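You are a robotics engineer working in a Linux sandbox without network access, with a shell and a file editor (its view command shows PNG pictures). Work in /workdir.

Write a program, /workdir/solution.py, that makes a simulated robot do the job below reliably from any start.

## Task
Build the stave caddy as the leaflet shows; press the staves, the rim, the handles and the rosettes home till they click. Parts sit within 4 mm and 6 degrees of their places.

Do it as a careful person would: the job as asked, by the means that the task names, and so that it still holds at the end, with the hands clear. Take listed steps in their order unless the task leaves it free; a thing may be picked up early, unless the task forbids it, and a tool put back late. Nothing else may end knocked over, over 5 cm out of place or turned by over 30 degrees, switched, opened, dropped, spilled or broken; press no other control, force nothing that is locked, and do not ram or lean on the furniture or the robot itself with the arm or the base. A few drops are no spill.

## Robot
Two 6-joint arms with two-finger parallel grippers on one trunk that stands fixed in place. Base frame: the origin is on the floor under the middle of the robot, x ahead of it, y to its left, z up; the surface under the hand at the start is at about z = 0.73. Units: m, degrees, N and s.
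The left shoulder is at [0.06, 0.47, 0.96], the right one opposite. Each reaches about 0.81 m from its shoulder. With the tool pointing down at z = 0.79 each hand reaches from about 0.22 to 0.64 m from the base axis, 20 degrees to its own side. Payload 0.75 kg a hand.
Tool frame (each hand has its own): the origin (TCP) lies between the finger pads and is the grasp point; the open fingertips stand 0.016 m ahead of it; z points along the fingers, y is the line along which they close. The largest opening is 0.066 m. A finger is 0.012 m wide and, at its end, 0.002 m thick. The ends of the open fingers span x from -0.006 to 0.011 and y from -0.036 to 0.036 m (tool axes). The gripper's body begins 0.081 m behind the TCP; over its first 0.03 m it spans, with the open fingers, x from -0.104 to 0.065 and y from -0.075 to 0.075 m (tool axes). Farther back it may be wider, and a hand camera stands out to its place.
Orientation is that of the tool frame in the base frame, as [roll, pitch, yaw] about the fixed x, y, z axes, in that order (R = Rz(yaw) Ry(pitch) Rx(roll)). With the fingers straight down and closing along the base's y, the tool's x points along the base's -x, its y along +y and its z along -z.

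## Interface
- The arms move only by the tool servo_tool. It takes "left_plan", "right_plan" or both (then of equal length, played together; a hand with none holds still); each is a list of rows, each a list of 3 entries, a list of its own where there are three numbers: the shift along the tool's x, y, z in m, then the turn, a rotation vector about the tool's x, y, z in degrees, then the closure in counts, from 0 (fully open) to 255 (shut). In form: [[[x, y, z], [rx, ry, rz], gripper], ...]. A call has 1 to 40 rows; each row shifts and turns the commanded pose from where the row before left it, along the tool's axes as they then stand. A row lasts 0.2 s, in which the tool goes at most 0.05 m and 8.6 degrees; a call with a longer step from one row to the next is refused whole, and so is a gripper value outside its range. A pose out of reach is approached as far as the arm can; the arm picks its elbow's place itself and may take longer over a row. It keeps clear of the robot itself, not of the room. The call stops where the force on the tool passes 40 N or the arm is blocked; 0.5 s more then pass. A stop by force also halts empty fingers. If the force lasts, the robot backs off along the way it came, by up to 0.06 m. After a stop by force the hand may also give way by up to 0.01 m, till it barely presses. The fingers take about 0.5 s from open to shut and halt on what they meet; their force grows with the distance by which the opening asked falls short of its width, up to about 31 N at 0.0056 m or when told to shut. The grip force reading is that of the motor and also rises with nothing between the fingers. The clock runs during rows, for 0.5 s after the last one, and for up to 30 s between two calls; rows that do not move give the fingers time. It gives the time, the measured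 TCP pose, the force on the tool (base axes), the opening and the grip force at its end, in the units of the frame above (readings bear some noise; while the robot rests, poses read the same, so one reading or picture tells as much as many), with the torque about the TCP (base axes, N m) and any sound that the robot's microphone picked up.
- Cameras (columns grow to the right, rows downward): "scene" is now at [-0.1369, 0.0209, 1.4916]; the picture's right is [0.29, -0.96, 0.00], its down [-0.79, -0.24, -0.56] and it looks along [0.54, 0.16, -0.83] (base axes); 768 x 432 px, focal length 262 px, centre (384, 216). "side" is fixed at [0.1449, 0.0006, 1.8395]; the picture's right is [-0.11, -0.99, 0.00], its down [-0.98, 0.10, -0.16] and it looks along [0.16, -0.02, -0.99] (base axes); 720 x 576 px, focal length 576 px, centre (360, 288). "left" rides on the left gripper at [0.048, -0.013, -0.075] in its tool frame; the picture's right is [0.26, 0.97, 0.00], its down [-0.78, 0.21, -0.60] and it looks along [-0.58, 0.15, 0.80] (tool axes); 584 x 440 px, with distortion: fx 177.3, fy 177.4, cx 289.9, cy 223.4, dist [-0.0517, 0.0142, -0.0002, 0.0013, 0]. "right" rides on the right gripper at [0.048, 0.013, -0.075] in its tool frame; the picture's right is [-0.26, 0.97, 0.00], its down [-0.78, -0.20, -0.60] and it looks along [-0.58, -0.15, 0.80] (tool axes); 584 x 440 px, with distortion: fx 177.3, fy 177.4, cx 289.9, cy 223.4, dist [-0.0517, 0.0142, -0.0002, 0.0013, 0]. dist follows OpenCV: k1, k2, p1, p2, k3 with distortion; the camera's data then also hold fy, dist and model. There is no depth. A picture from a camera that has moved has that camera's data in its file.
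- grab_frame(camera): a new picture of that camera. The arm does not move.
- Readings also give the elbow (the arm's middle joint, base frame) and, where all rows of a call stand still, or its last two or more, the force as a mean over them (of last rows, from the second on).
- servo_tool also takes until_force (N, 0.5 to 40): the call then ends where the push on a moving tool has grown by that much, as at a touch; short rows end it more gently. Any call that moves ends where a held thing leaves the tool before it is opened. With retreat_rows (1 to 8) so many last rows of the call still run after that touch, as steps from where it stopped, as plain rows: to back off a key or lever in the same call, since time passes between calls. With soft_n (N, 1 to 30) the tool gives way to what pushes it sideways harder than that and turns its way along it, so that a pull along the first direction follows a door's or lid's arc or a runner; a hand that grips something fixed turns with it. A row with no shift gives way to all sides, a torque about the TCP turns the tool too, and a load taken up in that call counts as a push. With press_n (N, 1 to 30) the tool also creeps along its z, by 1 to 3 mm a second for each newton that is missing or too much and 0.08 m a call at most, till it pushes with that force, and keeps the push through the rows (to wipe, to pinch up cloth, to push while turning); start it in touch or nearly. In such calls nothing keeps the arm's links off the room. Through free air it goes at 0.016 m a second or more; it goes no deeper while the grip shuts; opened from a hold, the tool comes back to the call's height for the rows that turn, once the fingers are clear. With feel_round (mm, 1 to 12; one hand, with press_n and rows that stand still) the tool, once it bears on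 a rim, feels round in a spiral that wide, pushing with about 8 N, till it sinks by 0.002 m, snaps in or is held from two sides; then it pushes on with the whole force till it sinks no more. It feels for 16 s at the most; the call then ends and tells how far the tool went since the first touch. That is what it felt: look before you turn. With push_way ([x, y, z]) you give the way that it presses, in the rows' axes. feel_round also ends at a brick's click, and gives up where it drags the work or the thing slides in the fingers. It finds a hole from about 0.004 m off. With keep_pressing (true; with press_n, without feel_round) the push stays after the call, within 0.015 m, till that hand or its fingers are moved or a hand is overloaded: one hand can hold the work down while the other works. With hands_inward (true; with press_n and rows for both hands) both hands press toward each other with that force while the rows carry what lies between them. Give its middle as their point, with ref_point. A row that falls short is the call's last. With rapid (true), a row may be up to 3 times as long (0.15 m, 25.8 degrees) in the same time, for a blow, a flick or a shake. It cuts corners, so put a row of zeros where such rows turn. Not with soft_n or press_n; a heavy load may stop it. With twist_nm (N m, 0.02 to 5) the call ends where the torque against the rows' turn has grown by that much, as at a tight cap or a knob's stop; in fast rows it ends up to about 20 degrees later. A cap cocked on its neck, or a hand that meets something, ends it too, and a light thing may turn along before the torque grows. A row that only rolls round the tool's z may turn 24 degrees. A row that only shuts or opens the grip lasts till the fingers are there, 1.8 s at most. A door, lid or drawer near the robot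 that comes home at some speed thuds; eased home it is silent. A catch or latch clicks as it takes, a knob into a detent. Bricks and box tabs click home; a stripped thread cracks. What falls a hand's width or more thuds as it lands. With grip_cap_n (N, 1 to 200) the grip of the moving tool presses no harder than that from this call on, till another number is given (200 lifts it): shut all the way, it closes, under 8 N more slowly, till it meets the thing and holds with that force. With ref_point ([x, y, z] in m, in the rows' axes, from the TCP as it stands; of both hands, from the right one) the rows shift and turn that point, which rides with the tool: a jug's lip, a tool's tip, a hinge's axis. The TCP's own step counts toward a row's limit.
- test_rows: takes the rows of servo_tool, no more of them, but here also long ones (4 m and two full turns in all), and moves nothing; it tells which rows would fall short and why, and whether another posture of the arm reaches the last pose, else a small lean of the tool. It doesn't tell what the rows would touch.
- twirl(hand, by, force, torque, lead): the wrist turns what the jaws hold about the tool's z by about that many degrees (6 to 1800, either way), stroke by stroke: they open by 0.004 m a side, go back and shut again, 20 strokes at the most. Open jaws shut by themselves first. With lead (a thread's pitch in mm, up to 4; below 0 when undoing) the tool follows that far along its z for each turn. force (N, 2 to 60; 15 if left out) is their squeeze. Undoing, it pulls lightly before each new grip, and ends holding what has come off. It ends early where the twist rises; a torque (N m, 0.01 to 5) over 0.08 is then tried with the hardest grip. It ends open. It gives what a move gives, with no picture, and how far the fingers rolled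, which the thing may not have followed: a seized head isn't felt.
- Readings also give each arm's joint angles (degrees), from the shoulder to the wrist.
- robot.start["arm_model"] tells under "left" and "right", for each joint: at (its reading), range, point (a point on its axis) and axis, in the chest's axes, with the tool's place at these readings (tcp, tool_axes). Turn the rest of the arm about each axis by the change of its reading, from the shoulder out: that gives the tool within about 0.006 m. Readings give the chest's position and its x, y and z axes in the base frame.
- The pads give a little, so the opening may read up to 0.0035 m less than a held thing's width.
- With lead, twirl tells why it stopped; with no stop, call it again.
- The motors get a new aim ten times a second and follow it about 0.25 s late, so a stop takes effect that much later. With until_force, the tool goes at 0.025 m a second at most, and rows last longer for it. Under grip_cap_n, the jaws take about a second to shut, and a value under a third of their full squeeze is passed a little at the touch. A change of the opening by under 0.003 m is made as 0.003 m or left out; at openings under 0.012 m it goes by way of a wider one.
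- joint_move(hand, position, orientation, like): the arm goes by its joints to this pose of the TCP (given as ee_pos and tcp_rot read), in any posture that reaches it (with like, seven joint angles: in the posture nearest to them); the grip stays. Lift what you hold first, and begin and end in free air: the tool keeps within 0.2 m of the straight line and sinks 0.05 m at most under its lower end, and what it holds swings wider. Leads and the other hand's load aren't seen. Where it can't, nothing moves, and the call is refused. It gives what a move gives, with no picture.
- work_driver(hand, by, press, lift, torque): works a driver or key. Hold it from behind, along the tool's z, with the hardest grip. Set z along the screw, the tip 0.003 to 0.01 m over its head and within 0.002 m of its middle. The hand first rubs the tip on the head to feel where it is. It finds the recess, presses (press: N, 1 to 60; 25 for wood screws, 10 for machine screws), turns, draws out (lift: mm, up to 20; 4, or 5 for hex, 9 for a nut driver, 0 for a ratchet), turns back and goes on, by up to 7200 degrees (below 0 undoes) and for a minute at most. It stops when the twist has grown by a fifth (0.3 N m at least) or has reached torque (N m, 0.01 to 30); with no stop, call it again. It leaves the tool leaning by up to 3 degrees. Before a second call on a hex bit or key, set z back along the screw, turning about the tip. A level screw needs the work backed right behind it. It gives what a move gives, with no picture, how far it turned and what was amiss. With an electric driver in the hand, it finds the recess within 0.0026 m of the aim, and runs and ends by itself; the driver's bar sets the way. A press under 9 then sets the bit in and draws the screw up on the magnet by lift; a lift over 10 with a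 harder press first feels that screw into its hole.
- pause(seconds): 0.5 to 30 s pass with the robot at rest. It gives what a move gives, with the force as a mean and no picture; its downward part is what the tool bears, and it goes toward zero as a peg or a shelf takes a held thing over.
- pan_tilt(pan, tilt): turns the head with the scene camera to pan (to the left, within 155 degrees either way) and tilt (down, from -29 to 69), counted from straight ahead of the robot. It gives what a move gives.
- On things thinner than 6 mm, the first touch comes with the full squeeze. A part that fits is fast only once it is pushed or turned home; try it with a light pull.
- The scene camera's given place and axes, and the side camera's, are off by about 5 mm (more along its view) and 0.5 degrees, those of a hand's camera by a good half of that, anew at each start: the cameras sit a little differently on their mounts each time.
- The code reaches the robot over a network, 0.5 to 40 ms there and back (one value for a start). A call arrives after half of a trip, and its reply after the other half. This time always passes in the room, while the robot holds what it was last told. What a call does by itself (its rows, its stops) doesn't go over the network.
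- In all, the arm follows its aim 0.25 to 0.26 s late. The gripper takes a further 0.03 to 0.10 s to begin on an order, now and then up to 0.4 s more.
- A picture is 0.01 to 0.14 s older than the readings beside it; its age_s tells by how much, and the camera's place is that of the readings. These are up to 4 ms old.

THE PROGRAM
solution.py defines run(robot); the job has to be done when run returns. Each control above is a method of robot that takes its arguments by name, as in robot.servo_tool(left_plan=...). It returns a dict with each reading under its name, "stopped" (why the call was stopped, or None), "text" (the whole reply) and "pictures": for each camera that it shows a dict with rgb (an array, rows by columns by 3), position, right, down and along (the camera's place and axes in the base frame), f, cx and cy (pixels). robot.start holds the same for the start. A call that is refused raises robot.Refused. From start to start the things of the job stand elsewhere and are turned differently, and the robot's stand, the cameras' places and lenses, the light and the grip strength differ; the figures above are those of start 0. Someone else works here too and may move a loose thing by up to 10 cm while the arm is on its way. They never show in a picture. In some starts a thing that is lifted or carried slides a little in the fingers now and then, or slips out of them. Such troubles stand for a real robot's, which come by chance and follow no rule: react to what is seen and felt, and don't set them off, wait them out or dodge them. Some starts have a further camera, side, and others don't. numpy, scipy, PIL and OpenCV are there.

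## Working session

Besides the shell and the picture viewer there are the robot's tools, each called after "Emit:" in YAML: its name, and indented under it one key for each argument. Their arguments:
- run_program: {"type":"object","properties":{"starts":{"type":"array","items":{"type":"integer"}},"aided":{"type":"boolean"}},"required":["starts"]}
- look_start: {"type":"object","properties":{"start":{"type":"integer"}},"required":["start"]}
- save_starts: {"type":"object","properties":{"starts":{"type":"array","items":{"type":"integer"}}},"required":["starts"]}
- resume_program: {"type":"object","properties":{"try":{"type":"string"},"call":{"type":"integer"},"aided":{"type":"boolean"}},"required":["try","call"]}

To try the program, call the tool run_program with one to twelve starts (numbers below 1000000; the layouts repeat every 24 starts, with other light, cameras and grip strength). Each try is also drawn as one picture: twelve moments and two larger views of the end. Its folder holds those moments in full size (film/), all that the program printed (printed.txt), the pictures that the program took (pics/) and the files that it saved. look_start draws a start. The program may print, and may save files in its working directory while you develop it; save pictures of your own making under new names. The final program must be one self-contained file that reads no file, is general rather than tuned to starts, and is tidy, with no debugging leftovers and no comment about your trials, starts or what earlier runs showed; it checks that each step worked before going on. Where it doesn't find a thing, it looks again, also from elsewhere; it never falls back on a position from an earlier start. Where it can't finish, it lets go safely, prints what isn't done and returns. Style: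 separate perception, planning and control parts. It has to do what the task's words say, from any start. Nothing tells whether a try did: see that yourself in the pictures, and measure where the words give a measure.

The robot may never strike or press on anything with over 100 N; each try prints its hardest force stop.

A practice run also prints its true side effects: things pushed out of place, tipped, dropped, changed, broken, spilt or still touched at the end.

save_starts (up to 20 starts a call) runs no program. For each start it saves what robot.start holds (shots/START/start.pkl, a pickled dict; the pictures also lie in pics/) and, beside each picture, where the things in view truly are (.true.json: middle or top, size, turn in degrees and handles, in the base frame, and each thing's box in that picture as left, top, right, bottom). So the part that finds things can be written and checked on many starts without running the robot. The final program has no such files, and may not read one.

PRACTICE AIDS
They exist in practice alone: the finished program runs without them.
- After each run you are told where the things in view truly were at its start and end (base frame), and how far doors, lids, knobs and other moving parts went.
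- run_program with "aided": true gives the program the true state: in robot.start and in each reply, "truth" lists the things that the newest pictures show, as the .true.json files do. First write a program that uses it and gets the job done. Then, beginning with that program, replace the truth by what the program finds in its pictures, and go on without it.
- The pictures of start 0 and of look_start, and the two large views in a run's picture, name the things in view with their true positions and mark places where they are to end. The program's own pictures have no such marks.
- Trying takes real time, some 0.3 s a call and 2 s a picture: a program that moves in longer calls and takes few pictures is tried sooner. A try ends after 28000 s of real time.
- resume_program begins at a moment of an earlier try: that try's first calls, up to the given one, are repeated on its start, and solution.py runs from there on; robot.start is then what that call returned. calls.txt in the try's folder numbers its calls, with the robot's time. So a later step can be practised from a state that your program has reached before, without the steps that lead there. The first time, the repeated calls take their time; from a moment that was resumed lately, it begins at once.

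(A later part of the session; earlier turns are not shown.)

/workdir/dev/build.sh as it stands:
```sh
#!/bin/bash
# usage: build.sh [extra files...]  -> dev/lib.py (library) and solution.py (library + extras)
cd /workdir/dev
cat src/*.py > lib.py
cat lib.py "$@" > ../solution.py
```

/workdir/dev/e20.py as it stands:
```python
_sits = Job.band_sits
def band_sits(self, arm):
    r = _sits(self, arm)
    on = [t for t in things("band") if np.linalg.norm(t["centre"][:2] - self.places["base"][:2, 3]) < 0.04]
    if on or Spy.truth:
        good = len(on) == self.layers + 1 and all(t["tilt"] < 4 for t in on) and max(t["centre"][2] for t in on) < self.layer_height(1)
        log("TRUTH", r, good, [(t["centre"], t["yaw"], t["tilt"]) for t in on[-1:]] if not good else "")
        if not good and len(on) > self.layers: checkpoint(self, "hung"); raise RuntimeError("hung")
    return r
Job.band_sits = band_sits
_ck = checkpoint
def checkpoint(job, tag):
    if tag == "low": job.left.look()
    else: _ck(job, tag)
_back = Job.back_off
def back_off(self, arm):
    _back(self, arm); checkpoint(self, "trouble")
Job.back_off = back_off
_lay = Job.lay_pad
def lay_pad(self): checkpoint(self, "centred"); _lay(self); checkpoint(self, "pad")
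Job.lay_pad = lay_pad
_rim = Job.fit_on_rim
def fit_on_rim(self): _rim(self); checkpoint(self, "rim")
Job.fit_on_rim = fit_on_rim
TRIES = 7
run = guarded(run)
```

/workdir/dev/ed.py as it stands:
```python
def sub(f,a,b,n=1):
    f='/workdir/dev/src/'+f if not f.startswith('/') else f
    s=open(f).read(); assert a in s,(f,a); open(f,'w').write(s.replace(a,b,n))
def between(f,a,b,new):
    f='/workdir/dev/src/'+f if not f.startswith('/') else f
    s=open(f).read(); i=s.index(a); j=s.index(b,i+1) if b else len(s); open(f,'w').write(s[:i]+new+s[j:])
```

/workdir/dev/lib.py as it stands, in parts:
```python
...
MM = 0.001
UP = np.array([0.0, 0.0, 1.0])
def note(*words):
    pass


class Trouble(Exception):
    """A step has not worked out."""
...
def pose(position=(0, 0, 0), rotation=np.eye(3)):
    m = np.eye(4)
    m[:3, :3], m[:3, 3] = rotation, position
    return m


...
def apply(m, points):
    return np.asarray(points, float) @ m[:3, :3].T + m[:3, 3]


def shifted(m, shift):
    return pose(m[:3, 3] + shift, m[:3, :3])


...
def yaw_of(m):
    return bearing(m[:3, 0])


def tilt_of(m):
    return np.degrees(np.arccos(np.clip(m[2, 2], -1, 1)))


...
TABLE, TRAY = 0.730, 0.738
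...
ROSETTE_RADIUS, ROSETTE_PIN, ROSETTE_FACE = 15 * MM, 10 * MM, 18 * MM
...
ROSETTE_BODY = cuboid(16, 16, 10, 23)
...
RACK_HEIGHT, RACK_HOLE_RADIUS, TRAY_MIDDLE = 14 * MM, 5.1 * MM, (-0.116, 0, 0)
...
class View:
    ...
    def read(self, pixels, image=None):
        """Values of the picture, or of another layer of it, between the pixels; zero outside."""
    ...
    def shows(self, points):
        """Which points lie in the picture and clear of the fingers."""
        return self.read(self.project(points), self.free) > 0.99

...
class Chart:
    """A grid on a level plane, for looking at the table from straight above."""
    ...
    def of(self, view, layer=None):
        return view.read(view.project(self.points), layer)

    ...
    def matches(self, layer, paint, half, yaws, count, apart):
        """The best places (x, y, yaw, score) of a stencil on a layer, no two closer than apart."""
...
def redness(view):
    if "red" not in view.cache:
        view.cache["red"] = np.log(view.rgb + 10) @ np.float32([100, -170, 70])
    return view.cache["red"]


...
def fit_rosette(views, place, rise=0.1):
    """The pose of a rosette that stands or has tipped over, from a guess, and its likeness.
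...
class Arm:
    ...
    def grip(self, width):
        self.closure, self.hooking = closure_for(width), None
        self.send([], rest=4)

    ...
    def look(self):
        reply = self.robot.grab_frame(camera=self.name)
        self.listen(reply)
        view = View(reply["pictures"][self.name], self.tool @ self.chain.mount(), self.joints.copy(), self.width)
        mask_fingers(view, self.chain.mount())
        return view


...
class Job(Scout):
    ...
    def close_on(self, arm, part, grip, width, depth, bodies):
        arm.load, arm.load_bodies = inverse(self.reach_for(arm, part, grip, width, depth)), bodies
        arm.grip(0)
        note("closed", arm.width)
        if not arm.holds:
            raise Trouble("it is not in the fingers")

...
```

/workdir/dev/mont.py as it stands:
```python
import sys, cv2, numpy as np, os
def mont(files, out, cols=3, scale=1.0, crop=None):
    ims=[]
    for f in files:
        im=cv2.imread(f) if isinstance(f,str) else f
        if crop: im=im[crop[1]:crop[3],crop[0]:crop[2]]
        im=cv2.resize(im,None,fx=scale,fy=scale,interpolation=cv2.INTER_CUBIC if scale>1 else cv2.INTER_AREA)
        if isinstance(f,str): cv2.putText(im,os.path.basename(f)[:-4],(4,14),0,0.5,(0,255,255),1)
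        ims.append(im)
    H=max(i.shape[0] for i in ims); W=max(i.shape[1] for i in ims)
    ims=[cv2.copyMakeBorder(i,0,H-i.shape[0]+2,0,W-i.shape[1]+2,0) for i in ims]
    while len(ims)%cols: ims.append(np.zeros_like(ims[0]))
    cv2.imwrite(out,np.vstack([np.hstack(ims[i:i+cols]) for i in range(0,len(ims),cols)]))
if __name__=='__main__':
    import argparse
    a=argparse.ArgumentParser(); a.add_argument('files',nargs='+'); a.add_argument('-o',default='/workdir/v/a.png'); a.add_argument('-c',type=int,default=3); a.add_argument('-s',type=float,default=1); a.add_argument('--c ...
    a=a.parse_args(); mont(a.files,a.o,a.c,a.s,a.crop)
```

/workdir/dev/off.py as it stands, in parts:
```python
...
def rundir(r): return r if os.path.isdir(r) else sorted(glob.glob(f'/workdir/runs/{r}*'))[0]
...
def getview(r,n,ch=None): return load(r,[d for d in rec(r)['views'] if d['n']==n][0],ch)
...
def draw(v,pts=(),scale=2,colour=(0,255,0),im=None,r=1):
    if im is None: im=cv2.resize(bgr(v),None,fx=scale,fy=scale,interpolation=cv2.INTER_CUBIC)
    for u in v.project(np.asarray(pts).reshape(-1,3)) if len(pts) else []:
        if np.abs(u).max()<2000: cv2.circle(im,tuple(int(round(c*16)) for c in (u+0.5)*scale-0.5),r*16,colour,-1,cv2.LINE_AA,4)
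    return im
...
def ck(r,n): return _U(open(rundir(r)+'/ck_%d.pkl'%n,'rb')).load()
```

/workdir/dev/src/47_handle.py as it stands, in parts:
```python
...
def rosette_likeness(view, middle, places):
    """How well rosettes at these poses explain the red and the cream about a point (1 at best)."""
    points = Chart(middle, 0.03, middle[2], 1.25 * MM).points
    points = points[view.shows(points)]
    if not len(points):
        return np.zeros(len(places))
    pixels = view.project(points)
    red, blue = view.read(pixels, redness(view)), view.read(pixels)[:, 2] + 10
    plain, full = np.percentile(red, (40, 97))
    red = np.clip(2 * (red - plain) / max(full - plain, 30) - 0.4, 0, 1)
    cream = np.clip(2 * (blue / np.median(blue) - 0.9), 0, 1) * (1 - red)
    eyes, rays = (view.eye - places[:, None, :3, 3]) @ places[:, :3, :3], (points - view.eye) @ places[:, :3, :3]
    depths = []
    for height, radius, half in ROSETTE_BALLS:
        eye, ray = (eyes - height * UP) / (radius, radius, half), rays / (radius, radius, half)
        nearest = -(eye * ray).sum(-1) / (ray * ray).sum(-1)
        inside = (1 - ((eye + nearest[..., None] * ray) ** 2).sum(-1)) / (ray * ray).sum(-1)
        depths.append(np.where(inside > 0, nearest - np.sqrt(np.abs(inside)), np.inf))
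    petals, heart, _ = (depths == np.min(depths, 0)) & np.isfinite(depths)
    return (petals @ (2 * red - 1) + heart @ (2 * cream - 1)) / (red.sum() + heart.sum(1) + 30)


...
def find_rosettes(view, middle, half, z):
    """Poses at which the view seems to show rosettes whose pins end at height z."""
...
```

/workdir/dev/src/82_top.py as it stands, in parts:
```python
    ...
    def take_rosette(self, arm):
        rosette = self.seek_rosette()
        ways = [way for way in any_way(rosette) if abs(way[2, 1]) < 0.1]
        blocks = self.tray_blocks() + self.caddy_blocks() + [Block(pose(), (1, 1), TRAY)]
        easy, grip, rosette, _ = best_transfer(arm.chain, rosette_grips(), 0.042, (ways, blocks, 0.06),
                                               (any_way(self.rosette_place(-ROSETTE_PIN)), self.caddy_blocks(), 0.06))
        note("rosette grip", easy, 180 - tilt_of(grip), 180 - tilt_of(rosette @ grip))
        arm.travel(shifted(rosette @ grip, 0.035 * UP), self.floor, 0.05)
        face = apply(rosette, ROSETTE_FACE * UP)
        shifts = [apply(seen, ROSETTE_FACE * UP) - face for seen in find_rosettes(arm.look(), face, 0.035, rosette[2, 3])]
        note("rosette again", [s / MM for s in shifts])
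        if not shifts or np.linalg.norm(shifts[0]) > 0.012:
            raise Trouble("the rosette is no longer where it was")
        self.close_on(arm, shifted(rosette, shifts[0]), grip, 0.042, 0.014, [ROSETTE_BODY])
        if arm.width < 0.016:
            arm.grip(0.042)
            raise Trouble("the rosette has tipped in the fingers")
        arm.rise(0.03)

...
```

```bash
cd /workdir/dev && cat > ro8.py <<'EOF'
from off import *
import lib
r='049_start3'; ims=[]
for n,c in ((632,(0.401,-0.3606)),(643,(0.454,-0.303)),(651,None)):
    v=getview(r,n)
    if c is not None:
        pl,l=fit_rosette([v],pose((*c,TRAY))); print(n,apply(pl,ROSETTE_FACE*UP)/MM,tilt_of(pl),yaw_of(pl),l)
        chart=Chart(c,0.035,TRAY+ROSETTE_FACE,1.5*MM); layer=v.shows(chart.points)*np.clip(chart.of(v,redness(v)),0,70)
        def paint(x,y):
            r=np.hypot(x,y)/ROSETTE_RADIUS; p,a=(r>0.3)&(r<0.9),(r>1.2)&(r<1.6); return p/p.sum()-a/a.sum()
        print(np.array(chart.matches(layer,paint,0.025,[0],2,0.025))*[1000,1000,1,1])
    ims.append(draw(v,scale=2)[200:700,300:900])
mont(ims,'/workdir/v/a.png',3,0.85)
EOF
python ro8.py
```

```text
632 [ 400.62 -360.22  749.08] 52.0 -6.000000000000001 0.2852001798646642
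[[ 401.   -359.1     0.     39.14]
 [ 374.   -335.1     0.      3.7 ]]
643 [ 454.   -302.62  749.08] 52.0 48.00000000000001 0.5307398069467223
[[ 452.5  -303.      0.     30.44]
 [ 476.5  -282.      0.      4.9 ]]
```

View /workdir/v/a.png

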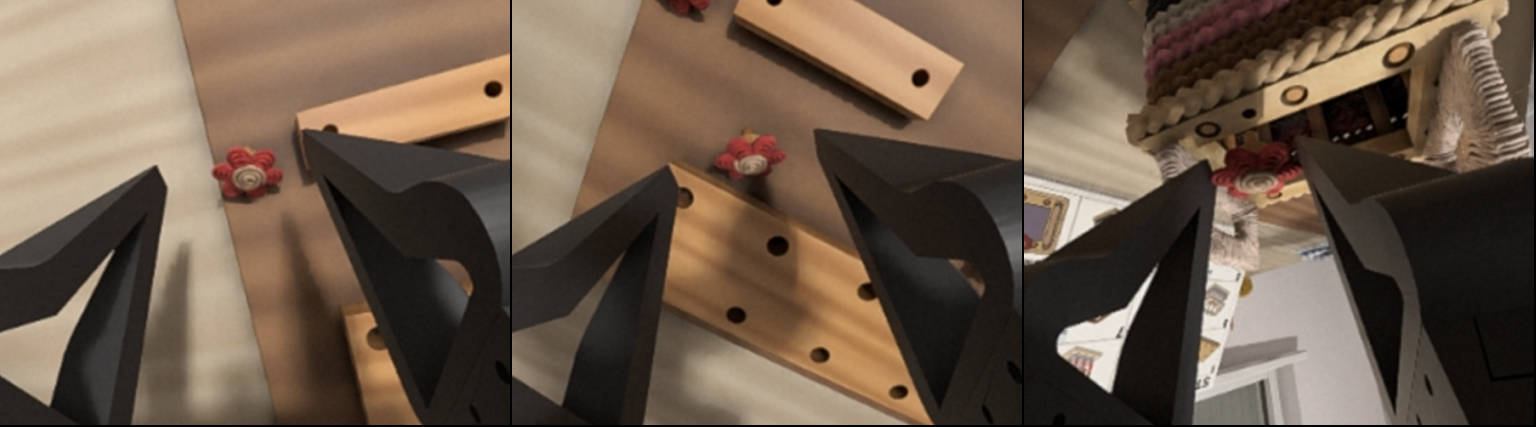

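```bash
cd /workdir/dev && cat > /tmp/e.py <<'EOF'
from ed import *
sub('47_handle.py','''    cream = np.clip(2 * (blue / np.median(blue) - 0.9), 0, 1) * (1 - red)
''','''    cream = np.clip(2 * blue / np.average(blue, weights=red + 1e-3) - 2.4, 0, 1) * (1 - red)
''')
between('82_top.py','        shifts = [apply(seen','        if arm.width < 0.016','''        seen, likeness = fit_rosette([arm.look()], rosette)
        shift = apply(seen, ROSETTE_FACE * UP) - face
        note("rosette again", shift / MM, tilt_of(seen), likeness)
        if likeness < 0.25 or np.linalg.norm(shift) > 0.012 or abs(tilt_of(seen) - tilt_of(rosette)) > 10:
            raise Trouble("the rosette is no longer where it was")
        self.close_on(arm, shifted(rosette, shift), grip, 0.042, 0.014, [ROSETTE_BODY])
''')
EOF
PYTHONPATH=. python /tmp/e.py && ./build.sh && python ro8.py && cat > ro9.py <<'EOF'
from off import *
import re
for r in sorted(glob.glob('/workdir/runs/04[369]_*')):
    log=open(r+'/log.txt').read(); out=[]
    for m in re.finditer(r'\[(\d+)\] rosette \[ *([-\d. ]+)\].*\n.*rosette grip.*\n\[(\d+)\] rosette again',log):
        p=np.array(m.group(2).split(),float)*MM; n=int(m.group(3))
        g=pose(p) if '049' not in r else pose(p+[0.013,0,0] if p[0]<0.4 else p+[0.011,0.009,0])
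        s,l=fit_rosette([getview(r,n)],g); out.append('(%.0f %.0f t%.0f %.2f)'%(*(apply(s,ROSETTE_FACE*UP)-g[:3,3])[:2]/MM,tilt_of(s),l))
    # far views
    j=None
    if out: print(r[-12:],*out[:4])
for r,ns in (('043_start3',(628,630,632,634)),('043_start16',(744,773,775)),('046_start34',(602,604,606)),('046_start26',(606,618)),('046_start28',(605,609,615)),('046_start38',(622,624))):
    cks=sorted(int(os.path.basename(f)[3:-4]) for f in glob.glob(rundir(r)+'/ck_*.pkl')); j=ck(r,cks[0])
    for n in ns:
        v=getview(r,n); print(r,n,*['(%.0f %.0f t%.0f %.2f)'%(*p[:2,3]/MM,tilt_of(p),fit_rosette([v],p)[1]) for p in find_rosettes(v,apply(j.places['rack'],TRAY_MIDDLE),0.26,TRAY)])
EOF
python ro9.py
```

```text
632 [ 400.62 -360.22  749.08] 52.0 -6.000000000000001 0.5204998590267262
[[ 401.   -359.1     0.     39.14]
 [ 374.   -335.1     0.      3.7 ]]
643 [ 454.   -302.62  749.08] 52.0 48.00000000000001 0.5884908593773251
[[ 452.5  -303.      0.     30.44]
 [ 476.5  -282.      0.      4.9 ]]
/043_start16 (-0 0 t0 0.71)
/046_start26 (0 -0 t0 0.62) (0 0 t0 0.72)
/046_start28 (0 0 t0 0.66) (0 0 t0 0.73)
/046_start30 (0 -0 t0 0.72) (0 0 t0 0.71)
/046_start34 (-0 -0 t0 0.76) (-0 -0 t0 0.72)
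/046_start36 (-1 -0 t0 0.74) (-0 0 t0 0.73)
/046_start38 (0 -0 t0 0.76) (-1 -0 t0 0.78)
s/049_start3 (-0 -1 t52 0.52) (-0 -0 t52 0.58) (0 -1 t52 0.53) (0 -1 t52 0.50)
043_start3 628 (387 -359 t52 0.51) (442 -311 t52 0.60)
043_start3 630 (388 -360 t52 0.56) (444 -312 t52 0.56)
043_start3 632 (387 -359 t52 0.51) (442 -310 t52 0.59)
043_start3 634 (388 -361 t52 0.59) (443 -311 t52 0.56)
043_start16 744 (478 -303 t0 0.79) (459 -371 t52 0.65)
043_start16 773 (459 -371 t52 0.65)
043_start16 775 (459 -369 t52 0.64)
046_start34 602 (398 -339 t0 0.84) (565 -363 t0 0.61)
046_start34 604 (398 -339 t0 0.80) (565 -363 t0 0.54)
046_start34 606 (397 -339 t0 0.77) (564 -363 t0 0.38)
046_start26 606 (395 -351 t0 0.77) (421 -251 t0 0.77)
046_start26 618 (419 -249 t0 0.70)
046_start28 605 (453 -251 t0 0.82) (512 -337 t0 0.78)
046_start28 609 (453 -251 t0 0.66) (512 -336 t0 0.68)
046_start28 615 (511 -334 t0 0.64)
046_start38 622 (374 -417 t0 0.80) (444 -443 t0 0.77)
046_start38 624 (374 -417 t0 0.77) (443 -442 t0 0.73)
```

```bash
cd /workdir/dev && ./build.sh devlog.py e20.py && python -c "import lib" && df -h /workdir | tail -1
```

```text
/dev/vda        252G  4.5G   77G   6% /
```

Emit:
run_program:
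  starts: [24,27,29,32,33,35,37,39,40,42,43,44]
  aided: true

```text
start 24: the program ran to its end; ended at 775 s after 454 calls; force stops 0; side effects: none; picture: runs/050_start24/film.png
truly, at the start (base frame, m): drilled caddy base middle [0.343, 0.019, 0.739], turned -5.0 degrees; lining pad middle [0.28, -0.36, 0.745], turned -90.0 degrees; plaited band middle [0.466, 0.233, 0.747], turned -86.0 degrees; plaited band middle [0.296, 0.382, 0.747], turned -86.0 degrees; plaited band middle [0.456, 0.393, 0.747], turned -86.0 degrees; plaited band middle [0.307, 0.223, 0.747], turned -86.0 degrees; wooden stave middle [0.475, -0.175, 0.786], turned -90.0 degrees; wooden stave middle [0.475, -0.225, 0.786], turned -90.0 degrees; wooden stave middle [0.475, -0.275, 0.786], turned -90.0 degrees; wooden stave middle [0.475, -0.325, 0.786], turned -90.0 degrees; wooden stave middle [0.475, -0.375, 0.786], turned -90.0 degrees; wooden stave middle [0.52, -0.175, 0.786], turned -90.0 degrees; wooden stave middle [0.52, -0.225, 0.786], turned -90.0 degrees; wooden stave middle [0.52, -0.275, 0.786], turned -90.0 degrees; wooden stave middle [0.52, -0.325, 0.786], turned -90.0 degrees; wooden stave middle [0.52, -0.375, 0.786], turned -90.0 degrees
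truly, at the end (base frame, m): drilled caddy base middle [0.303, -0.025, 0.739], turned -14.0 degrees; lining pad middle [0.274, -0.098, 0.75], turned 169.0 degrees; plaited band middle [0.301, -0.025, 0.765], turned -15.0 degrees; plaited band middle [0.296, 0.382, 0.747], turned -86.0 degrees; plaited band middle [0.456, 0.393, 0.747], turned -86.0 degrees; plaited band middle [0.307, 0.223, 0.747], turned -86.0 degrees; wooden stave middle [0.347, 0.003, 0.784], turned -73.0 degrees; wooden stave middle [0.312, 0.012, 0.784], turned -75.0 degrees; wooden stave middle [0.359, -0.021, 0.784], turned -27.0 degrees; wooden stave middle [0.277, 0.021, 0.784], turned -41.0 degrees; wooden stave middle [0.255, 0.006, 0.784], turned -39.0 degrees; wooden stave middle [0.35, -0.056, 0.784], turned -84.0 degrees; wooden stave middle [0.328, -0.071, 0.784], turned -50.0 degrees; wooden stave middle [0.246, -0.029, 0.784], turned -38.0 degrees; wooden stave middle [0.293, -0.062, 0.784], turned -42.0 degrees; wooden stave middle [0.258, -0.053, 0.784], turned -30.0 degrees
ng")
                                                                     ^^^^^^^^^^^^^^^^^^^^^^^^^^
RuntimeError: hung

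start 27: the program ran to its end; ended at 1066 s after 628 calls; force stops 0; side effects: none; picture: runs/050_start27/film.png
truly, at the start (base frame, m): drilled caddy base middle [0.406, 0.079, 0.739], turned 166.0 degrees; lining pad middle [0.273, -0.352, 0.745], turned -129.0 degrees; plaited band middle [0.449, 0.246, 0.747], turned -78.0 degrees; plaited band middle [0.291, 0.429, 0.747], turned -84.0 degrees; plaited band middle [0.524, 0.453, 0.747], turned -90.0 degrees; plaited band middle [0.307, 0.27, 0.747], turned -84.0 degrees; wooden stave middle [0.482, -0.12, 0.786], turned -91.0 degrees; wooden stave middle [0.48, -0.17, 0.786], turned -91.0 degrees; wooden stave middle [0.479, -0.22, 0.786], turned -91.0 degrees; wooden stave middle [0.478, -0.27, 0.786], turned -91.0 degrees; wooden stave middle [0.477, -0.32, 0.786], turned -91.0 degrees; wooden stave middle [0.527, -0.122, 0.786], turned -91.0 degrees; wooden stave middle [0.525, -0.172, 0.786], turned -91.0 degrees; wooden stave middle [0.524, -0.221, 0.786], turned -91.0 degrees; wooden stave middle [0.523, -0.271, 0.786], turned -91.0 degrees; wooden stave middle [0.522, -0.321, 0.786], turned -91.0 degrees
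truly, at the end (base frame, m): drilled caddy base middle [0.323, 0.005, 0.739], turned 164.0 degrees; lining pad middle [0.324, 0.005, 0.755], turned 164.0 degrees; plaited band middle [0.324, 0.004, 0.757], turned -16.0 degrees; plaited band middle [0.322, 0.004, 0.775], turned -16.0 degrees; plaited band middle [0.323, 0.004, 0.793], turned -16.0 degrees; plaited band middle [0.323, 0.004, 0.811], turned -16.0 degrees; wooden stave middle [0.368, 0.032, 0.784], turned -77.0 degrees; wooden stave middle [0.333, 0.041, 0.784], turned -71.0 degrees; wooden stave middle [0.38, 0.008, 0.784], turned -55.0 degrees; wooden stave middle [0.299, 0.051, 0.784], turned -44.0 degrees; wooden stave middle [0.276, 0.037, 0.784], turned -41.0 degrees; wooden stave middle [0.37, -0.027, 0.784], turned -80.0 degrees; wooden stave middle [0.348, -0.042, 0.784], turned -76.0 degrees; wooden stave middle [0.266, 0.002, 0.784], turned -45.0 degrees; wooden stave middle [0.313, -0.032, 0.784], turned -46.0 degrees; wooden stave middle [0.278, -0.022, 0.784], turned -31.0 degrees
The caddy is built.

start 29: the program ran to its end; ended at 1443 s after 831 calls; force stops 0; side effects: none; picture: runs/050_start29/film.png
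truly, at the start (base frame, m): drilled caddy base middle [0.561, -0.004, 0.739], turned -110.0 degrees; lining pad middle [0.371, -0.382, 0.745], turned -24.0 degrees; plaited band middle [0.579, 0.173, 0.747], turned 85.0 degrees; plaited band middle [0.395, 0.389, 0.747], turned -89.0 degrees; plaited band middle [0.546, 0.363, 0.747], turned -111.0 degrees; plaited band middle [0.376, 0.197, 0.747], turned -136.0 degrees; wooden stave middle [0.575, -0.175, 0.786], turned -90.0 degrees; wooden stave middle [0.575, -0.225, 0.786], turned -90.0 degrees; wooden stave middle [0.575, -0.275, 0.786], turned -90.0 degrees; wooden stave middle [0.575, -0.325, 0.786], turned -90.0 degrees; wooden stave middle [0.575, -0.375, 0.786], turned -90.0 degrees; wooden stave middle [0.62, -0.175, 0.786], turned -90.0 degrees; wooden stave middle [0.62, -0.225, 0.786], turned -90.0 degrees; wooden stave middle [0.62, -0.275, 0.786], turned -90.0 degrees; wooden stave middle [0.62, -0.325, 0.786], turned -90.0 degrees; wooden stave middle [0.62, -0.375, 0.786], turned -90.0 degrees
truly, at the end (base frame, m): drilled caddy base middle [0.349, -0.026, 0.739], turned 172.0 degrees; lining pad middle [0.348, -0.026, 0.755], turned -7.0 degrees; plaited band middle [0.349, -0.028, 0.757], turned -8.0 degrees; plaited band middle [0.35, -0.027, 0.775], turned -8.0 degrees; plaited band middle [0.347, -0.028, 0.793], turned 172.0 degrees; plaited band middle [0.349, -0.028, 0.811], turned 172.0 degrees; wooden stave middle [0.389, 0.006, 0.784], turned -46.0 degrees; wooden stave middle [0.404, -0.016, 0.784], turned -30.0 degrees; wooden stave middle [0.354, 0.011, 0.784], turned -51.0 degrees; wooden stave middle [0.318, 0.016, 0.784], turned -23.0 degrees; wooden stave middle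 [0.399, -0.052, 0.784], turned -62.0 degrees; wooden stave middle [0.298, -0.001, 0.784], turned -45.0 degrees; wooden stave middle [0.379, -0.069, 0.784], turned -55.0 degrees; wooden stave middle [0.343, -0.064, 0.784], turned -51.0 degrees; wooden stave middle [0.293, -0.037, 0.784], turned -45.0 degrees; wooden stave middle [0.308, -0.059, 0.784], turned -22.0 degrees
The caddy is built.

start 32: the program ran to its end; ended at 1204 s after 710 calls; force stops 0; side effects: none; picture: runs/050_start32/film.png
truly, at the start (base frame, m): drilled caddy base middle [0.434, 0.072, 0.739], turned -26.0 degrees; lining pad middle [0.269, -0.34, 0.745], turned -3.0 degrees; plaited band middle [0.475, 0.274, 0.747], turned -59.0 degrees; plaited band middle [0.315, 0.457, 0.747], turned -90.0 degrees; plaited band middle [0.475, 0.456, 0.747], turned -90.0 degrees; plaited band middle [0.288, 0.254, 0.747], turned -154.0 degrees; wooden stave middle [0.467, -0.115, 0.786], turned -90.0 degrees; wooden stave middle [0.467, -0.165, 0.786], turned -90.0 degrees; wooden stave middle [0.467, -0.215, 0.786], turned -90.0 degrees; wooden stave middle [0.466, -0.265, 0.786], turned -90.0 degrees; wooden stave middle [0.466, -0.315, 0.786], turned -90.0 degrees; wooden stave middle [0.512, -0.116, 0.786], turned -90.0 degrees; wooden stave middle [0.512, -0.166, 0.786], turned -90.0 degrees; wooden stave middle [0.512, -0.216, 0.786], turned -90.0 degrees; wooden stave middle [0.511, -0.266, 0.786], turned -90.0 degrees; wooden stave middle [0.511, -0.316, 0.786], turned -90.0 degrees
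truly, at the end (base frame, m): drilled caddy base middle [0.311, 0.009, 0.739], turned -18.0 degrees; lining pad middle [0.31, 0.009, 0.755], turned -18.0 degrees; plaited band middle [0.31, 0.008, 0.757], turned -18.0 degrees; plaited band middle [0.311, 0.007, 0.775], turned -18.0 degrees; plaited band middle [0.31, 0.009, 0.793], turned -18.0 degrees; plaited band middle [0.31, 0.007, 0.811], turned -18.0 degrees; wooden stave middle [0.357, 0.033, 0.784], turned -78.0 degrees; wooden stave middle [0.323, 0.045, 0.784], turned -74.0 degrees; wooden stave middle [0.368, 0.009, 0.784], turned -67.0 degrees; wooden stave middle [0.288, 0.056, 0.784], turned -44.0 degrees; wooden stave middle [0.265, 0.043, 0.784], turned -42.0 degrees; wooden stave middle [0.356, -0.025, 0.784], turned -80.0 degrees; wooden stave middle [0.254, 0.009, 0.784], turned -76.0 degrees; wooden stave middle [0.333, -0.039, 0.784], turned -57.0 degrees; wooden stave middle [0.299, -0.027, 0.784], turned -46.0 degrees; wooden stave middle [0.264, -0.016, 0.784], turned -24.0 degrees
The caddy is built.

start 33: the program ran to its end; ended at 1237 s after 723 calls; force stops 0; side effects: none; picture: runs/050_start33/film.png
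truly, at the start (base frame, m): drilled caddy base middle [0.533, -0.029, 0.739], turned 114.0 degrees; lining pad middle [0.444, -0.457, 0.745], turned -168.0 degrees; plaited band middle [0.595, 0.216, 0.747], turned -89.0 degrees; plaited band middle [0.46, 0.34, 0.747], turned 3.0 degrees; plaited band middle [0.613, 0.393, 0.747], turned -177.0 degrees; plaited band middle [0.452, 0.201, 0.747], turned 87.0 degrees; wooden stave middle [0.625, -0.225, 0.786], turned -90.0 degrees; wooden stave middle [0.625, -0.275, 0.786], turned -90.0 degrees; wooden stave middle [0.625, -0.325, 0.786], turned -90.0 degrees; wooden stave middle [0.625, -0.375, 0.786], turned -90.0 degrees; wooden stave middle [0.625, -0.425, 0.786], turned -90.0 degrees; wooden stave middle [0.67, -0.225, 0.786], turned -90.0 degrees; wooden stave middle [0.67, -0.275, 0.786], turned -90.0 degrees; wooden stave middle [0.67, -0.325, 0.786], turned -90.0 degrees; wooden stave middle [0.67, -0.375, 0.786], turned -90.0 degrees; wooden stave middle [0.67, -0.425, 0.786], turned -90.0 degrees
truly, at the end (base frame, m): drilled caddy base middle [0.398, -0.031, 0.739], turned 169.0 degrees; lining pad middle [0.399, -0.031, 0.755], turned 170.0 degrees; plaited band middle [0.398, -0.032, 0.757], turned 169.0 degrees; plaited band middle [0.398, -0.032, 0.775], turned -11.0 degrees; plaited band middle [0.399, -0.032, 0.793], turned 169.0 degrees; plaited band middle [0.399, -0.032, 0.811], turned 169.0 degrees; wooden stave middle [0.441, 0.0, 0.784], turned -58.0 degrees; wooden stave middle [0.455, -0.023, 0.784], turned -34.0 degrees; wooden stave middle [0.405, 0.006, 0.784], turned -69.0 degrees; wooden stave middle [0.37, 0.013, 0.784], turned -53.0 degrees; wooden stave middle [0.448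, -0.059, 0.784], turned -56.0 degrees; wooden stave middle [0.348, -0.003, 0.784], turned -52.0 degrees; wooden stave middle [0.426, -0.075, 0.784], turned -61.0 degrees; wooden stave middle [0.391, -0.068, 0.784], turned -57.0 degrees; wooden stave middle [0.342, -0.039, 0.784], turned -53.0 degrees; wooden stave middle [0.356, -0.062, 0.784], turned -30.0 degrees
The caddy is built.

start 35: the program ran to its end; ended at 1383 s after 812 calls; force stops 0; side effects: none; picture: runs/050_start35/film.png
truly, at the start (base frame, m): drilled caddy base middle [0.36, -0.018, 0.739], turned -160.0 degrees; lining pad middle [0.211, -0.399, 0.745], turned -164.0 degrees; plaited band middle [0.422, 0.179, 0.747], turned -4.0 degrees; plaited band middle [0.227, 0.376, 0.747], turned -169.0 degrees; plaited band middle [0.498, 0.382, 0.747], turned 5.0 degrees; plaited band middle [0.273, 0.213, 0.747], turned -76.0 degrees; wooden stave middle [0.425, -0.196, 0.786], turned -91.0 degrees; wooden stave middle [0.424, -0.246, 0.786], turned -91.0 degrees; wooden stave middle [0.423, -0.296, 0.786], turned -91.0 degrees; wooden stave middle [0.423, -0.346, 0.786], turned -91.0 degrees; wooden stave middle [0.422, -0.396, 0.786], turned -91.0 degrees; wooden stave middle [0.47, -0.197, 0.786], turned -91.0 degrees; wooden stave middle [0.469, -0.247, 0.786], turned -91.0 degrees; wooden stave middle [0.468, -0.297, 0.786], turned -91.0 degrees; wooden stave middle [0.468, -0.347, 0.786], turned -91.0 degrees; wooden stave middle [0.467, -0.397, 0.786], turned -91.0 degrees
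truly, at the end (base frame, m): drilled caddy base middle [0.306, -0.027, 0.739], turned 171.0 degrees; lining pad middle [0.305, -0.028, 0.755], turned 171.0 degrees; plaited band middle [0.306, -0.028, 0.757], turned -9.0 degrees; plaited band middle [0.307, -0.028, 0.775], turned -9.0 degrees; plaited band middle [0.307, -0.028, 0.793], turned -9.0 degrees; plaited band middle [0.307, -0.028, 0.811], turned -9.0 degrees; wooden stave middle [0.347, 0.004, 0.784], turned -79.0 degrees; wooden stave middle [0.362, -0.018, 0.784], turned -44.0 degrees; wooden stave middle [0.312, 0.01, 0.784], turned -45.0 degrees; wooden stave middle [0.276, 0.016, 0.784], turned -42.0 degrees; wooden stave middle [0.356, -0.054, 0.784], turned -48.0 degrees; wooden stave middle [0.255, -0.001, 0.784], turned -65.0 degrees; wooden stave middle [0.336, -0.071, 0.784], turned -52.0 degrees; wooden stave middle [0.25, -0.037, 0.784], turned -38.0 degrees; wooden stave middle [0.3, -0.065, 0.784], turned -43.0 degrees; wooden stave middle [0.264, -0.059, 0.784], turned -24.0 degrees
The caddy is built.

start 37: the program ran to its end; ended at 862 s after 499 calls; force stops 0; side effects: none; picture: runs/050_start37/film.png
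truly, at the start (base frame, m): drilled caddy base middle [0.539, -0.002, 0.739], turned 130.0 degrees; lining pad middle [0.366, -0.417, 0.745], turned -88.0 degrees; plaited band middle [0.55, 0.214, 0.747], turned -91.0 degrees; plaited band middle [0.384, 0.373, 0.747], turned 84.0 degrees; plaited band middle [0.553, 0.374, 0.747], turned -91.0 degrees; plaited band middle [0.414, 0.23, 0.747], turned 4.0 degrees; wooden stave middle [0.554, -0.226, 0.786], turned -88.0 degrees; wooden stave middle [0.556, -0.276, 0.786], turned -88.0 degrees; wooden stave middle [0.558, -0.326, 0.786], turned -88.0 degrees; wooden stave middle [0.56, -0.376, 0.786], turned -88.0 degrees; wooden stave middle [0.561, -0.426, 0.786], turned -88.0 degrees; wooden stave middle [0.599, -0.224, 0.786], turned -88.0 degrees; wooden stave middle [0.601, -0.274, 0.786], turned -88.0 degrees; wooden stave middle [0.603, -0.324, 0.786], turned -88.0 degrees; wooden stave middle [0.604, -0.374, 0.786], turned -88.0 degrees; wooden stave middle [0.606, -0.424, 0.786], turned -88.0 degrees
truly, at the end (base frame, m): drilled caddy base middle [0.345, -0.062, 0.739], turned 165.0 degrees; lining pad middle [0.345, -0.062, 0.755], turned 165.0 degrees; plaited band middle [0.346, -0.063, 0.757], turned -15.0 degrees; plaited band middle [0.348, -0.05, 0.806], turned 165.0 degrees; plaited band middle [0.551, 0.374, 0.747], turned -91.0 degrees; plaited band middle [0.413, 0.23, 0.747], turned 4.0 degrees; wooden stave middle [0.39, -0.035, 0.784], turned -49.0 degrees; wooden stave middle [0.402, -0.058, 0.784], turned -22.0 degrees; wooden stave middle [0.355, -0.025, 0.784], turned -52.0 degrees; wooden stave middle [0.32, -0.016, 0.784], turned -49.0 degrees; wooden stave middle [0.393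, -0.093, 0.784], turned -55.0 degrees; wooden stave middle [0.298, -0.031, 0.784], turned -45.0 degrees; wooden stave middle [0.371, -0.108, 0.784], turned -57.0 degrees; wooden stave middle [0.289, -0.066, 0.784], turned -42.0 degrees; wooden stave middle [0.336, -0.099, 0.784], turned -46.0 degrees; wooden stave middle [0.301, -0.09, 0.784], turned -27.0 degrees
ng")
                                                                     ^^^^^^^^^^^^^^^^^^^^^^^^^^
RuntimeError: hung

start 39: the program ran to its end; ended at 1290 s after 772 calls; force stops 0; side effects: none; picture: runs/050_start39/film.png
truly, at the start (base frame, m): drilled caddy base middle [0.549, -0.061, 0.739], turned 159.0 degrees; lining pad middle [0.377, -0.342, 0.745], turned 129.0 degrees; plaited band middle [0.579, 0.132, 0.747], turned -14.0 degrees; plaited band middle [0.41, 0.345, 0.747], turned -90.0 degrees; plaited band middle [0.57, 0.345, 0.747], turned -90.0 degrees; plaited band middle [0.384, 0.176, 0.747], turned 64.0 degrees; wooden stave middle [0.576, -0.225, 0.786], turned -90.0 degrees; wooden stave middle [0.576, -0.275, 0.786], turned -90.0 degrees; wooden stave middle [0.577, -0.325, 0.786], turned -90.0 degrees; wooden stave middle [0.577, -0.375, 0.786], turned -90.0 degrees; wooden stave middle [0.577, -0.425, 0.786], turned -90.0 degrees; wooden stave middle [0.621, -0.224, 0.786], turned -90.0 degrees; wooden stave middle [0.621, -0.274, 0.786], turned -90.0 degrees; wooden stave middle [0.622, -0.324, 0.786], turned -90.0 degrees; wooden stave middle [0.622, -0.374, 0.786], turned -90.0 degrees; wooden stave middle [0.622, -0.424, 0.786], turned -90.0 degrees
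truly, at the end (base frame, m): drilled caddy base middle [0.35, -0.039, 0.739], turned 167.0 degrees; lining pad middle [0.349, -0.038, 0.755], turned 166.0 degrees; plaited band middle [0.35, -0.039, 0.757], turned -13.0 degrees; plaited band middle [0.351, -0.04, 0.775], turned -12.0 degrees; plaited band middle [0.349, -0.04, 0.793], turned 166.0 degrees; plaited band middle [0.349, -0.04, 0.811], turned 166.0 degrees; wooden stave middle [0.394, -0.011, 0.784], turned -54.0 degrees; wooden stave middle [0.407, -0.034, 0.784], turned -29.0 degrees; wooden stave middle [0.359, -0.002, 0.784], turned -42.0 degrees; wooden stave middle [0.324, 0.006, 0.784], turned -38.0 degrees; wooden stave middle [0.399, -0.069, 0.784], turned -43.0 degrees; wooden stave middle [0.302, -0.009, 0.784], turned -46.0 degrees; wooden stave middle [0.377, -0.085, 0.784], turned -48.0 degrees; wooden stave middle [0.294, -0.044, 0.784], turned -35.0 degrees; wooden stave middle [0.342, -0.076, 0.784], turned -49.0 degrees; wooden stave middle [0.307, -0.068, 0.784], turned -24.0 degrees
Stopped, as it does not come to sit right. Not done: the rosettes.

start 40: the program ran to its end; ended at 1354 s after 762 calls; force stops 0; side effects: none; picture: runs/050_start40/film.png
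truly, at the start (base frame, m): drilled caddy base middle [0.518, 0.02, 0.739], turned -78.0 degrees; lining pad middle [0.337, -0.392, 0.745], turned -54.0 degrees; plaited band middle [0.504, 0.212, 0.747], turned 81.0 degrees; plaited band middle [0.347, 0.395, 0.747], turned -91.0 degrees; plaited band middle [0.542, 0.393, 0.747], turned -97.0 degrees; plaited band middle [0.342, 0.219, 0.747], turned -53.0 degrees; wooden stave middle [0.525, -0.175, 0.786], turned -90.0 degrees; wooden stave middle [0.525, -0.225, 0.786], turned -90.0 degrees; wooden stave middle [0.525, -0.275, 0.786], turned -90.0 degrees; wooden stave middle [0.525, -0.325, 0.786], turned -90.0 degrees; wooden stave middle [0.525, -0.375, 0.786], turned -90.0 degrees; wooden stave middle [0.57, -0.175, 0.786], turned -90.0 degrees; wooden stave middle [0.57, -0.225, 0.786], turned -90.0 degrees; wooden stave middle [0.57, -0.275, 0.786], turned -90.0 degrees; wooden stave middle [0.57, -0.325, 0.786], turned -90.0 degrees; wooden stave middle [0.57, -0.375, 0.786], turned -90.0 degrees
truly, at the end (base frame, m): drilled caddy base middle [0.323, -0.042, 0.739], turned -10.0 degrees; lining pad middle [0.321, -0.041, 0.755], turned -13.0 degrees; plaited band middle [0.323, -0.043, 0.757], turned 170.0 degrees; plaited band middle [0.321, -0.042, 0.775], turned -10.0 degrees; plaited band middle [0.321, -0.043, 0.793], turned -10.0 degrees; plaited band middle [0.323, -0.043, 0.811], turned -10.0 degrees; wooden stave middle [0.365, -0.011, 0.784], turned -72.0 degrees; wooden stave middle [0.379, -0.034, 0.784], turned -39.0 degrees; wooden stave middle [0.329, -0.005, 0.784], turned -44.0 degrees; wooden stave middle [0.294, 0.001, 0.784], turned -41.0 degrees; wooden stave middle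 [0.373, -0.069, 0.784], turned -46.0 degrees; wooden stave middle [0.272, -0.016, 0.784], turned -61.0 degrees; wooden stave middle [0.352, -0.086, 0.784], turned -40.0 degrees; wooden stave middle [0.266, -0.051, 0.784], turned -41.0 degrees; wooden stave middle [0.316, -0.08, 0.784], turned -44.0 degrees; wooden stave middle [0.281, -0.074, 0.784], turned -29.0 degrees
The caddy is built.

start 42: the program ran to its end; ended at 1133 s after 645 calls; force stops 0; side effects: none; picture: runs/050_start42/film.png
truly, at the start (base frame, m): drilled caddy base middle [0.528, 0.03, 0.739], turned 170.0 degrees; lining pad middle [0.392, -0.351, 0.745], turned 95.0 degrees; plaited band middle [0.561, 0.236, 0.747], turned -111.0 degrees; plaited band middle [0.403, 0.482, 0.747], turned -2.0 degrees; plaited band middle [0.574, 0.458, 0.747], turned -91.0 degrees; plaited band middle [0.411, 0.301, 0.747], turned -91.0 degrees; wooden stave middle [0.58, -0.126, 0.786], turned -90.0 degrees; wooden stave middle [0.581, -0.176, 0.786], turned -90.0 degrees; wooden stave middle [0.581, -0.226, 0.786], turned -90.0 degrees; wooden stave middle [0.582, -0.276, 0.786], turned -90.0 degrees; wooden stave middle [0.582, -0.326, 0.786], turned -90.0 degrees; wooden stave middle [0.625, -0.125, 0.786], turned -90.0 degrees; wooden stave middle [0.626, -0.175, 0.786], turned -90.0 degrees; wooden stave middle [0.626, -0.225, 0.786], turned -90.0 degrees; wooden stave middle [0.627, -0.275, 0.786], turned -90.0 degrees; wooden stave middle [0.627, -0.325, 0.786], turned -90.0 degrees
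truly, at the end (base frame, m): drilled caddy base middle [0.351, 0.004, 0.739], turned 171.0 degrees; lining pad middle [0.352, 0.005, 0.755], turned -10.0 degrees; plaited band middle [0.351, 0.003, 0.757], turned 171.0 degrees; plaited band middle [0.351, 0.003, 0.775], turned -9.0 degrees; plaited band middle [0.351, 0.003, 0.793], turned 171.0 degrees; plaited band middle [0.351, 0.003, 0.811], turned -9.0 degrees; wooden stave middle [0.393, 0.035, 0.784], turned -75.0 degrees; wooden stave middle [0.407, 0.013, 0.784], turned -36.0 degrees; wooden stave middle [0.357, 0.041, 0.784], turned -47.0 degrees; wooden stave middle [0.322, 0.047, 0.784], turned -42.0 degrees; wooden stave middle [0.401, -0.023, 0.784], turned -55.0 degrees; wooden stave middle [0.301, 0.03, 0.784], turned -56.0 degrees; wooden stave middle [0.38, -0.04, 0.784], turned -55.0 degrees; wooden stave middle [0.345, -0.034, 0.784], turned -49.0 degrees; wooden stave middle [0.295, -0.005, 0.784], turned -43.0 degrees; wooden stave middle [0.309, -0.028, 0.784], turned -34.0 degrees
The caddy is built.

start 43: the program ran to its end; ended at 1636 s after 930 calls; force stops 0; side effects: none; picture: runs/050_start43/film.png
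truly, at the start (base frame, m): drilled caddy base middle [0.51, 0.013, 0.739], turned 179.0 degrees; lining pad middle [0.395, -0.343, 0.745], turned 82.0 degrees; plaited band middle [0.572, 0.197, 0.747], turned -60.0 degrees; plaited band middle [0.43, 0.415, 0.747], turned 178.0 degrees; plaited band middle [0.659, 0.369, 0.747], turned 156.0 degrees; plaited band middle [0.391, 0.238, 0.747], turned -178.0 degrees; wooden stave middle [0.573, -0.167, 0.786], turned -92.0 degrees; wooden stave middle [0.572, -0.217, 0.786], turned -92.0 degrees; wooden stave middle [0.57, -0.267, 0.786], turned -92.0 degrees; wooden stave middle [0.569, -0.317, 0.786], turned -92.0 degrees; wooden stave middle [0.567, -0.367, 0.786], turned -92.0 degrees; wooden stave middle [0.618, -0.168, 0.786], turned -92.0 degrees; wooden stave middle [0.617, -0.218, 0.786], turned -92.0 degrees; wooden stave middle [0.615, -0.268, 0.786], turned -92.0 degrees; wooden stave middle [0.614, -0.318, 0.786], turned -92.0 degrees; wooden stave middle [0.612, -0.368, 0.786], turned -92.0 degrees
truly, at the end (base frame, m): drilled caddy base middle [0.348, -0.024, 0.739], turned 166.0 degrees; lining pad middle [0.347, -0.024, 0.755], turned -18.0 degrees; plaited band middle [0.348, -0.026, 0.757], turned 166.0 degrees; plaited band middle [0.348, -0.024, 0.775], turned 165.0 degrees; plaited band middle [0.348, -0.025, 0.793], turned -15.0 degrees; plaited band middle [0.348, -0.026, 0.811], turned 166.0 degrees; wooden stave middle [0.392, 0.004, 0.784], turned -75.0 degrees; wooden stave middle [0.405, -0.02, 0.784], turned -29.0 degrees; wooden stave middle [0.358, 0.012, 0.784], turned -48.0 degrees; wooden stave middle [0.323, 0.021, 0.784], turned -45.0 degrees; wooden stave middle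 [0.397, -0.055, 0.784], turned -57.0 degrees; wooden stave middle [0.3, 0.006, 0.784], turned -56.0 degrees; wooden stave middle [0.374, -0.07, 0.784], turned -56.0 degrees; wooden stave middle [0.292, -0.029, 0.784], turned -40.0 degrees; wooden stave middle [0.339, -0.061, 0.784], turned -46.0 degrees; wooden stave middle [0.304, -0.053, 0.784], turned -32.0 degrees
Stopped, as it does not come to sit right. Not done: the rosettes.

start 44: the program ran to its end; ended at 1306 s after 748 calls; force stops 0; side effects: none; picture: runs/050_start44/film.png
truly, at the start (base frame, m): drilled caddy base middle [0.425, -0.079, 0.739], turned 14.0 degrees; lining pad middle [0.33, -0.513, 0.745], turned 177.0 degrees; plaited band middle [0.529, 0.128, 0.747], turned -91.0 degrees; plaited band middle [0.362, 0.285, 0.747], turned 157.0 degrees; plaited band middle [0.558, 0.271, 0.747], turned 173.0 degrees; plaited band middle [0.369, 0.13, 0.747], turned -91.0 degrees; wooden stave middle [0.514, -0.26, 0.786], turned -87.0 degrees; wooden stave middle [0.517, -0.31, 0.786], turned -87.0 degrees; wooden stave middle [0.52, -0.36, 0.786], turned -87.0 degrees; wooden stave middle [0.523, -0.41, 0.786], turned -87.0 degrees; wooden stave middle [0.525, -0.46, 0.786], turned -87.0 degrees; wooden stave middle [0.559, -0.258, 0.786], turned -87.0 degrees; wooden stave middle [0.562, -0.308, 0.786], turned -87.0 degrees; wooden stave middle [0.565, -0.358, 0.786], turned -87.0 degrees; wooden stave middle [0.568, -0.408, 0.786], turned -87.0 degrees; wooden stave middle [0.57, -0.458, 0.786], turned -87.0 degrees
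truly, at the end (base frame, m): drilled caddy base middle [0.295, -0.031, 0.739], turned -10.0 degrees; lining pad middle [0.295, -0.029, 0.755], turned 170.0 degrees; plaited band middle [0.294, -0.032, 0.757], turned 170.0 degrees; plaited band middle [0.295, -0.031, 0.775], turned 170.0 degrees; plaited band middle [0.295, -0.031, 0.793], turned 170.0 degrees; plaited band middle [0.295, -0.032, 0.811], turned -10.0 degrees; wooden stave middle [0.337, 0.001, 0.784], turned -44.0 degrees; wooden stave middle [0.351, -0.022, 0.784], turned -22.0 degrees; wooden stave middle [0.301, 0.007, 0.784], turned -45.0 degrees; wooden stave middle [0.266, 0.013, 0.784], turned -29.0 degrees; wooden stave middle [0.245, -0.004, 0.784], turned -20.0 degrees; wooden stave middle [0.345, -0.058, 0.784], turned -47.0 degrees; wooden stave middle [0.324, -0.074, 0.784], turned -50.0 degrees; wooden stave middle [0.239, -0.039, 0.784], turned -38.0 degrees; wooden stave middle [0.289, -0.068, 0.784], turned -42.0 degrees; wooden stave middle [0.253, -0.062, 0.784], turned -8.0 degrees
The caddy is built.
```

```bash
cd /workdir/runs; for s in 24 37 39 43 29 35; do echo "== $s"; grep -h "TROUBLE\|STUCK\|left the tool\|thud\|TRUTH" 050_start$s/log.txt | cut -c1-170 | awk '{k=$0; sub(/^\[[0-9]+\]/,"",k); if(k!=p) print; p=k}' | grep -v "TRUTH True True" | head -14; done; echo; sed -n 1,30p 050_start24/log.txt | cut -c1-170
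```

```text
== 24
[335] TROUBLE it has missed its hole
[454] TRUTH True False [([0.301, -0.025, 0.765], -15.0, 8)]
== 37
[131] TROUBLE it has missed its hole
[499] TRUTH True False [([0.348, -0.05, 0.806], 165.0, 38)]
== 39
[565] TROUBLE it has missed its hole
== 43
[550] TROUBLE it has missed its hole
[710] TROUBLE the right arm fell short
== 29
[106] TROUBLE the pad is not in the fingers
[487] TROUBLE the band is not to be seen in the fingers
[494] TRUTH False False []
[512] TROUBLE the band is not to be seen in the fingers
[519] TRUTH False False []
[654] TRUTH False False [([0.351, -0.021, 0.793], 173.0, 0)]
== 35
[288] TROUBLE it has missed its hole
[479]    >> stopped in row 5 (left hand): the held thing left the tool; the commanded pose is now the measured one
[479] TROUBLE the left arm was stopped: stopped in row 5 (left hand): the held thing left the tool; the commanded pose is now the measured one
[486] TRUTH False False [([0.305, -0.024, 0.757], -10.0, 0)]
[650] TROUBLE it has missed its hole

[49] rack [ 0.5  -0.27] [0.49 0.43 0.23 0.36 0.46 0.5  0.49 0.45 0.36 0.34]
[49] spot [ 0.31 -0.02] [ 0.4  -0.02]
[51] caddy [ 0.38  0.35 -0.  ] -0.039 [1.] [1. 1. 1. 1. 1. 1. 1. 1. 1. 1.]
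[51] base [0.34 0.03] -4.277
[51] haul right 0.057 0.408 139.0
[58] depth -1.833
[67] caddy [-1.08  2.93 -0.  ] -1.506 [1.] [1. 1. 1. 1. 1. 1. 1. 1. 1. 1.]
[67] base [ 0.31 -0.02] -12.682
[67] checkpoint centred
[69] caddy [-0.38 -0.26 -0.  ] 0.043 [1.] [1. 1. 1. 1. 1. 1. 1. 1. 1. 1.]
[73] pad grip [ 284.32 -354.96  739.9 ] 0.959 0.0 [ 0.   0.  19.6]
[79] pad width 0.057 [-0.67  0.95 -1.05]
[82] caddy [ 0.39 -0.05 -0.  ] -0.083 [1.] [1.   1.   1.   1.   0.61 1.   1.   1.   1.   1.  ]
[89] caddy [-0.26  0.19 -0.  ] 0.045 [1.] [1. 1. 1. 1. 1. 1. 1. 1. 1. 1.]
[89] pad on base 2.104 0.083
[93] pad grip [308.44 -14.12 745.86] 0.959 0.0 [ 0.   0.  19.6]
[98] pad width 0.057 [ 0.81 -0.13  1.03]
[101] caddy [ 0.11  0.1  -0.  ] -0.07 [1.] [1. 1. 1. 1. 1. 1. 1. 1. 1. 1.]
[111] caddy [ 0.17 -0.03 -0.  ] 0.077 [1.] [1. 1. 1. 1. 1. 1. 1. 1. 1. 1.]
[111] pad on base 2.333 0.51
[115] pad grip [306.9  -13.93 745.72] 0.959 0.0 [ 0.   0.  19.6]
[125] pad width 0.057 [-0.46 -0.32 -0.57]
[128] caddy [-0.39  0.14  0.  ] -0.025 [1.] [1. 1. 1. 1. 1. 1. 1. 1. 1. 1.]
[135] caddy [ 0.17 -0.01 -0.  ] 0.097 [1.] [1. 1. 1. 1. 1. 1. 1. 1. 1. 1.]
[135] pad on base 2.718 0.156
[139] pad grip [309.09 -14.07 745.58] 0.959 0.0 [ 0.   0.  19.6]
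[149] pad width 0.057 [-0.97 -0.76  0.23]
[152] caddy [-0.26  0.05 -0.  ] -0.099 [1.] [1. 1. 1. 1. 1. 1. 1. 1. 1. 1.]
[159] caddy [ 0.14 -0.38 -0.  ] 0.07 [1.] [1. 1. 1. 1. 1. 1. 1. 1. 1. 1.]
[159] pad on base 1.796 0.438
```

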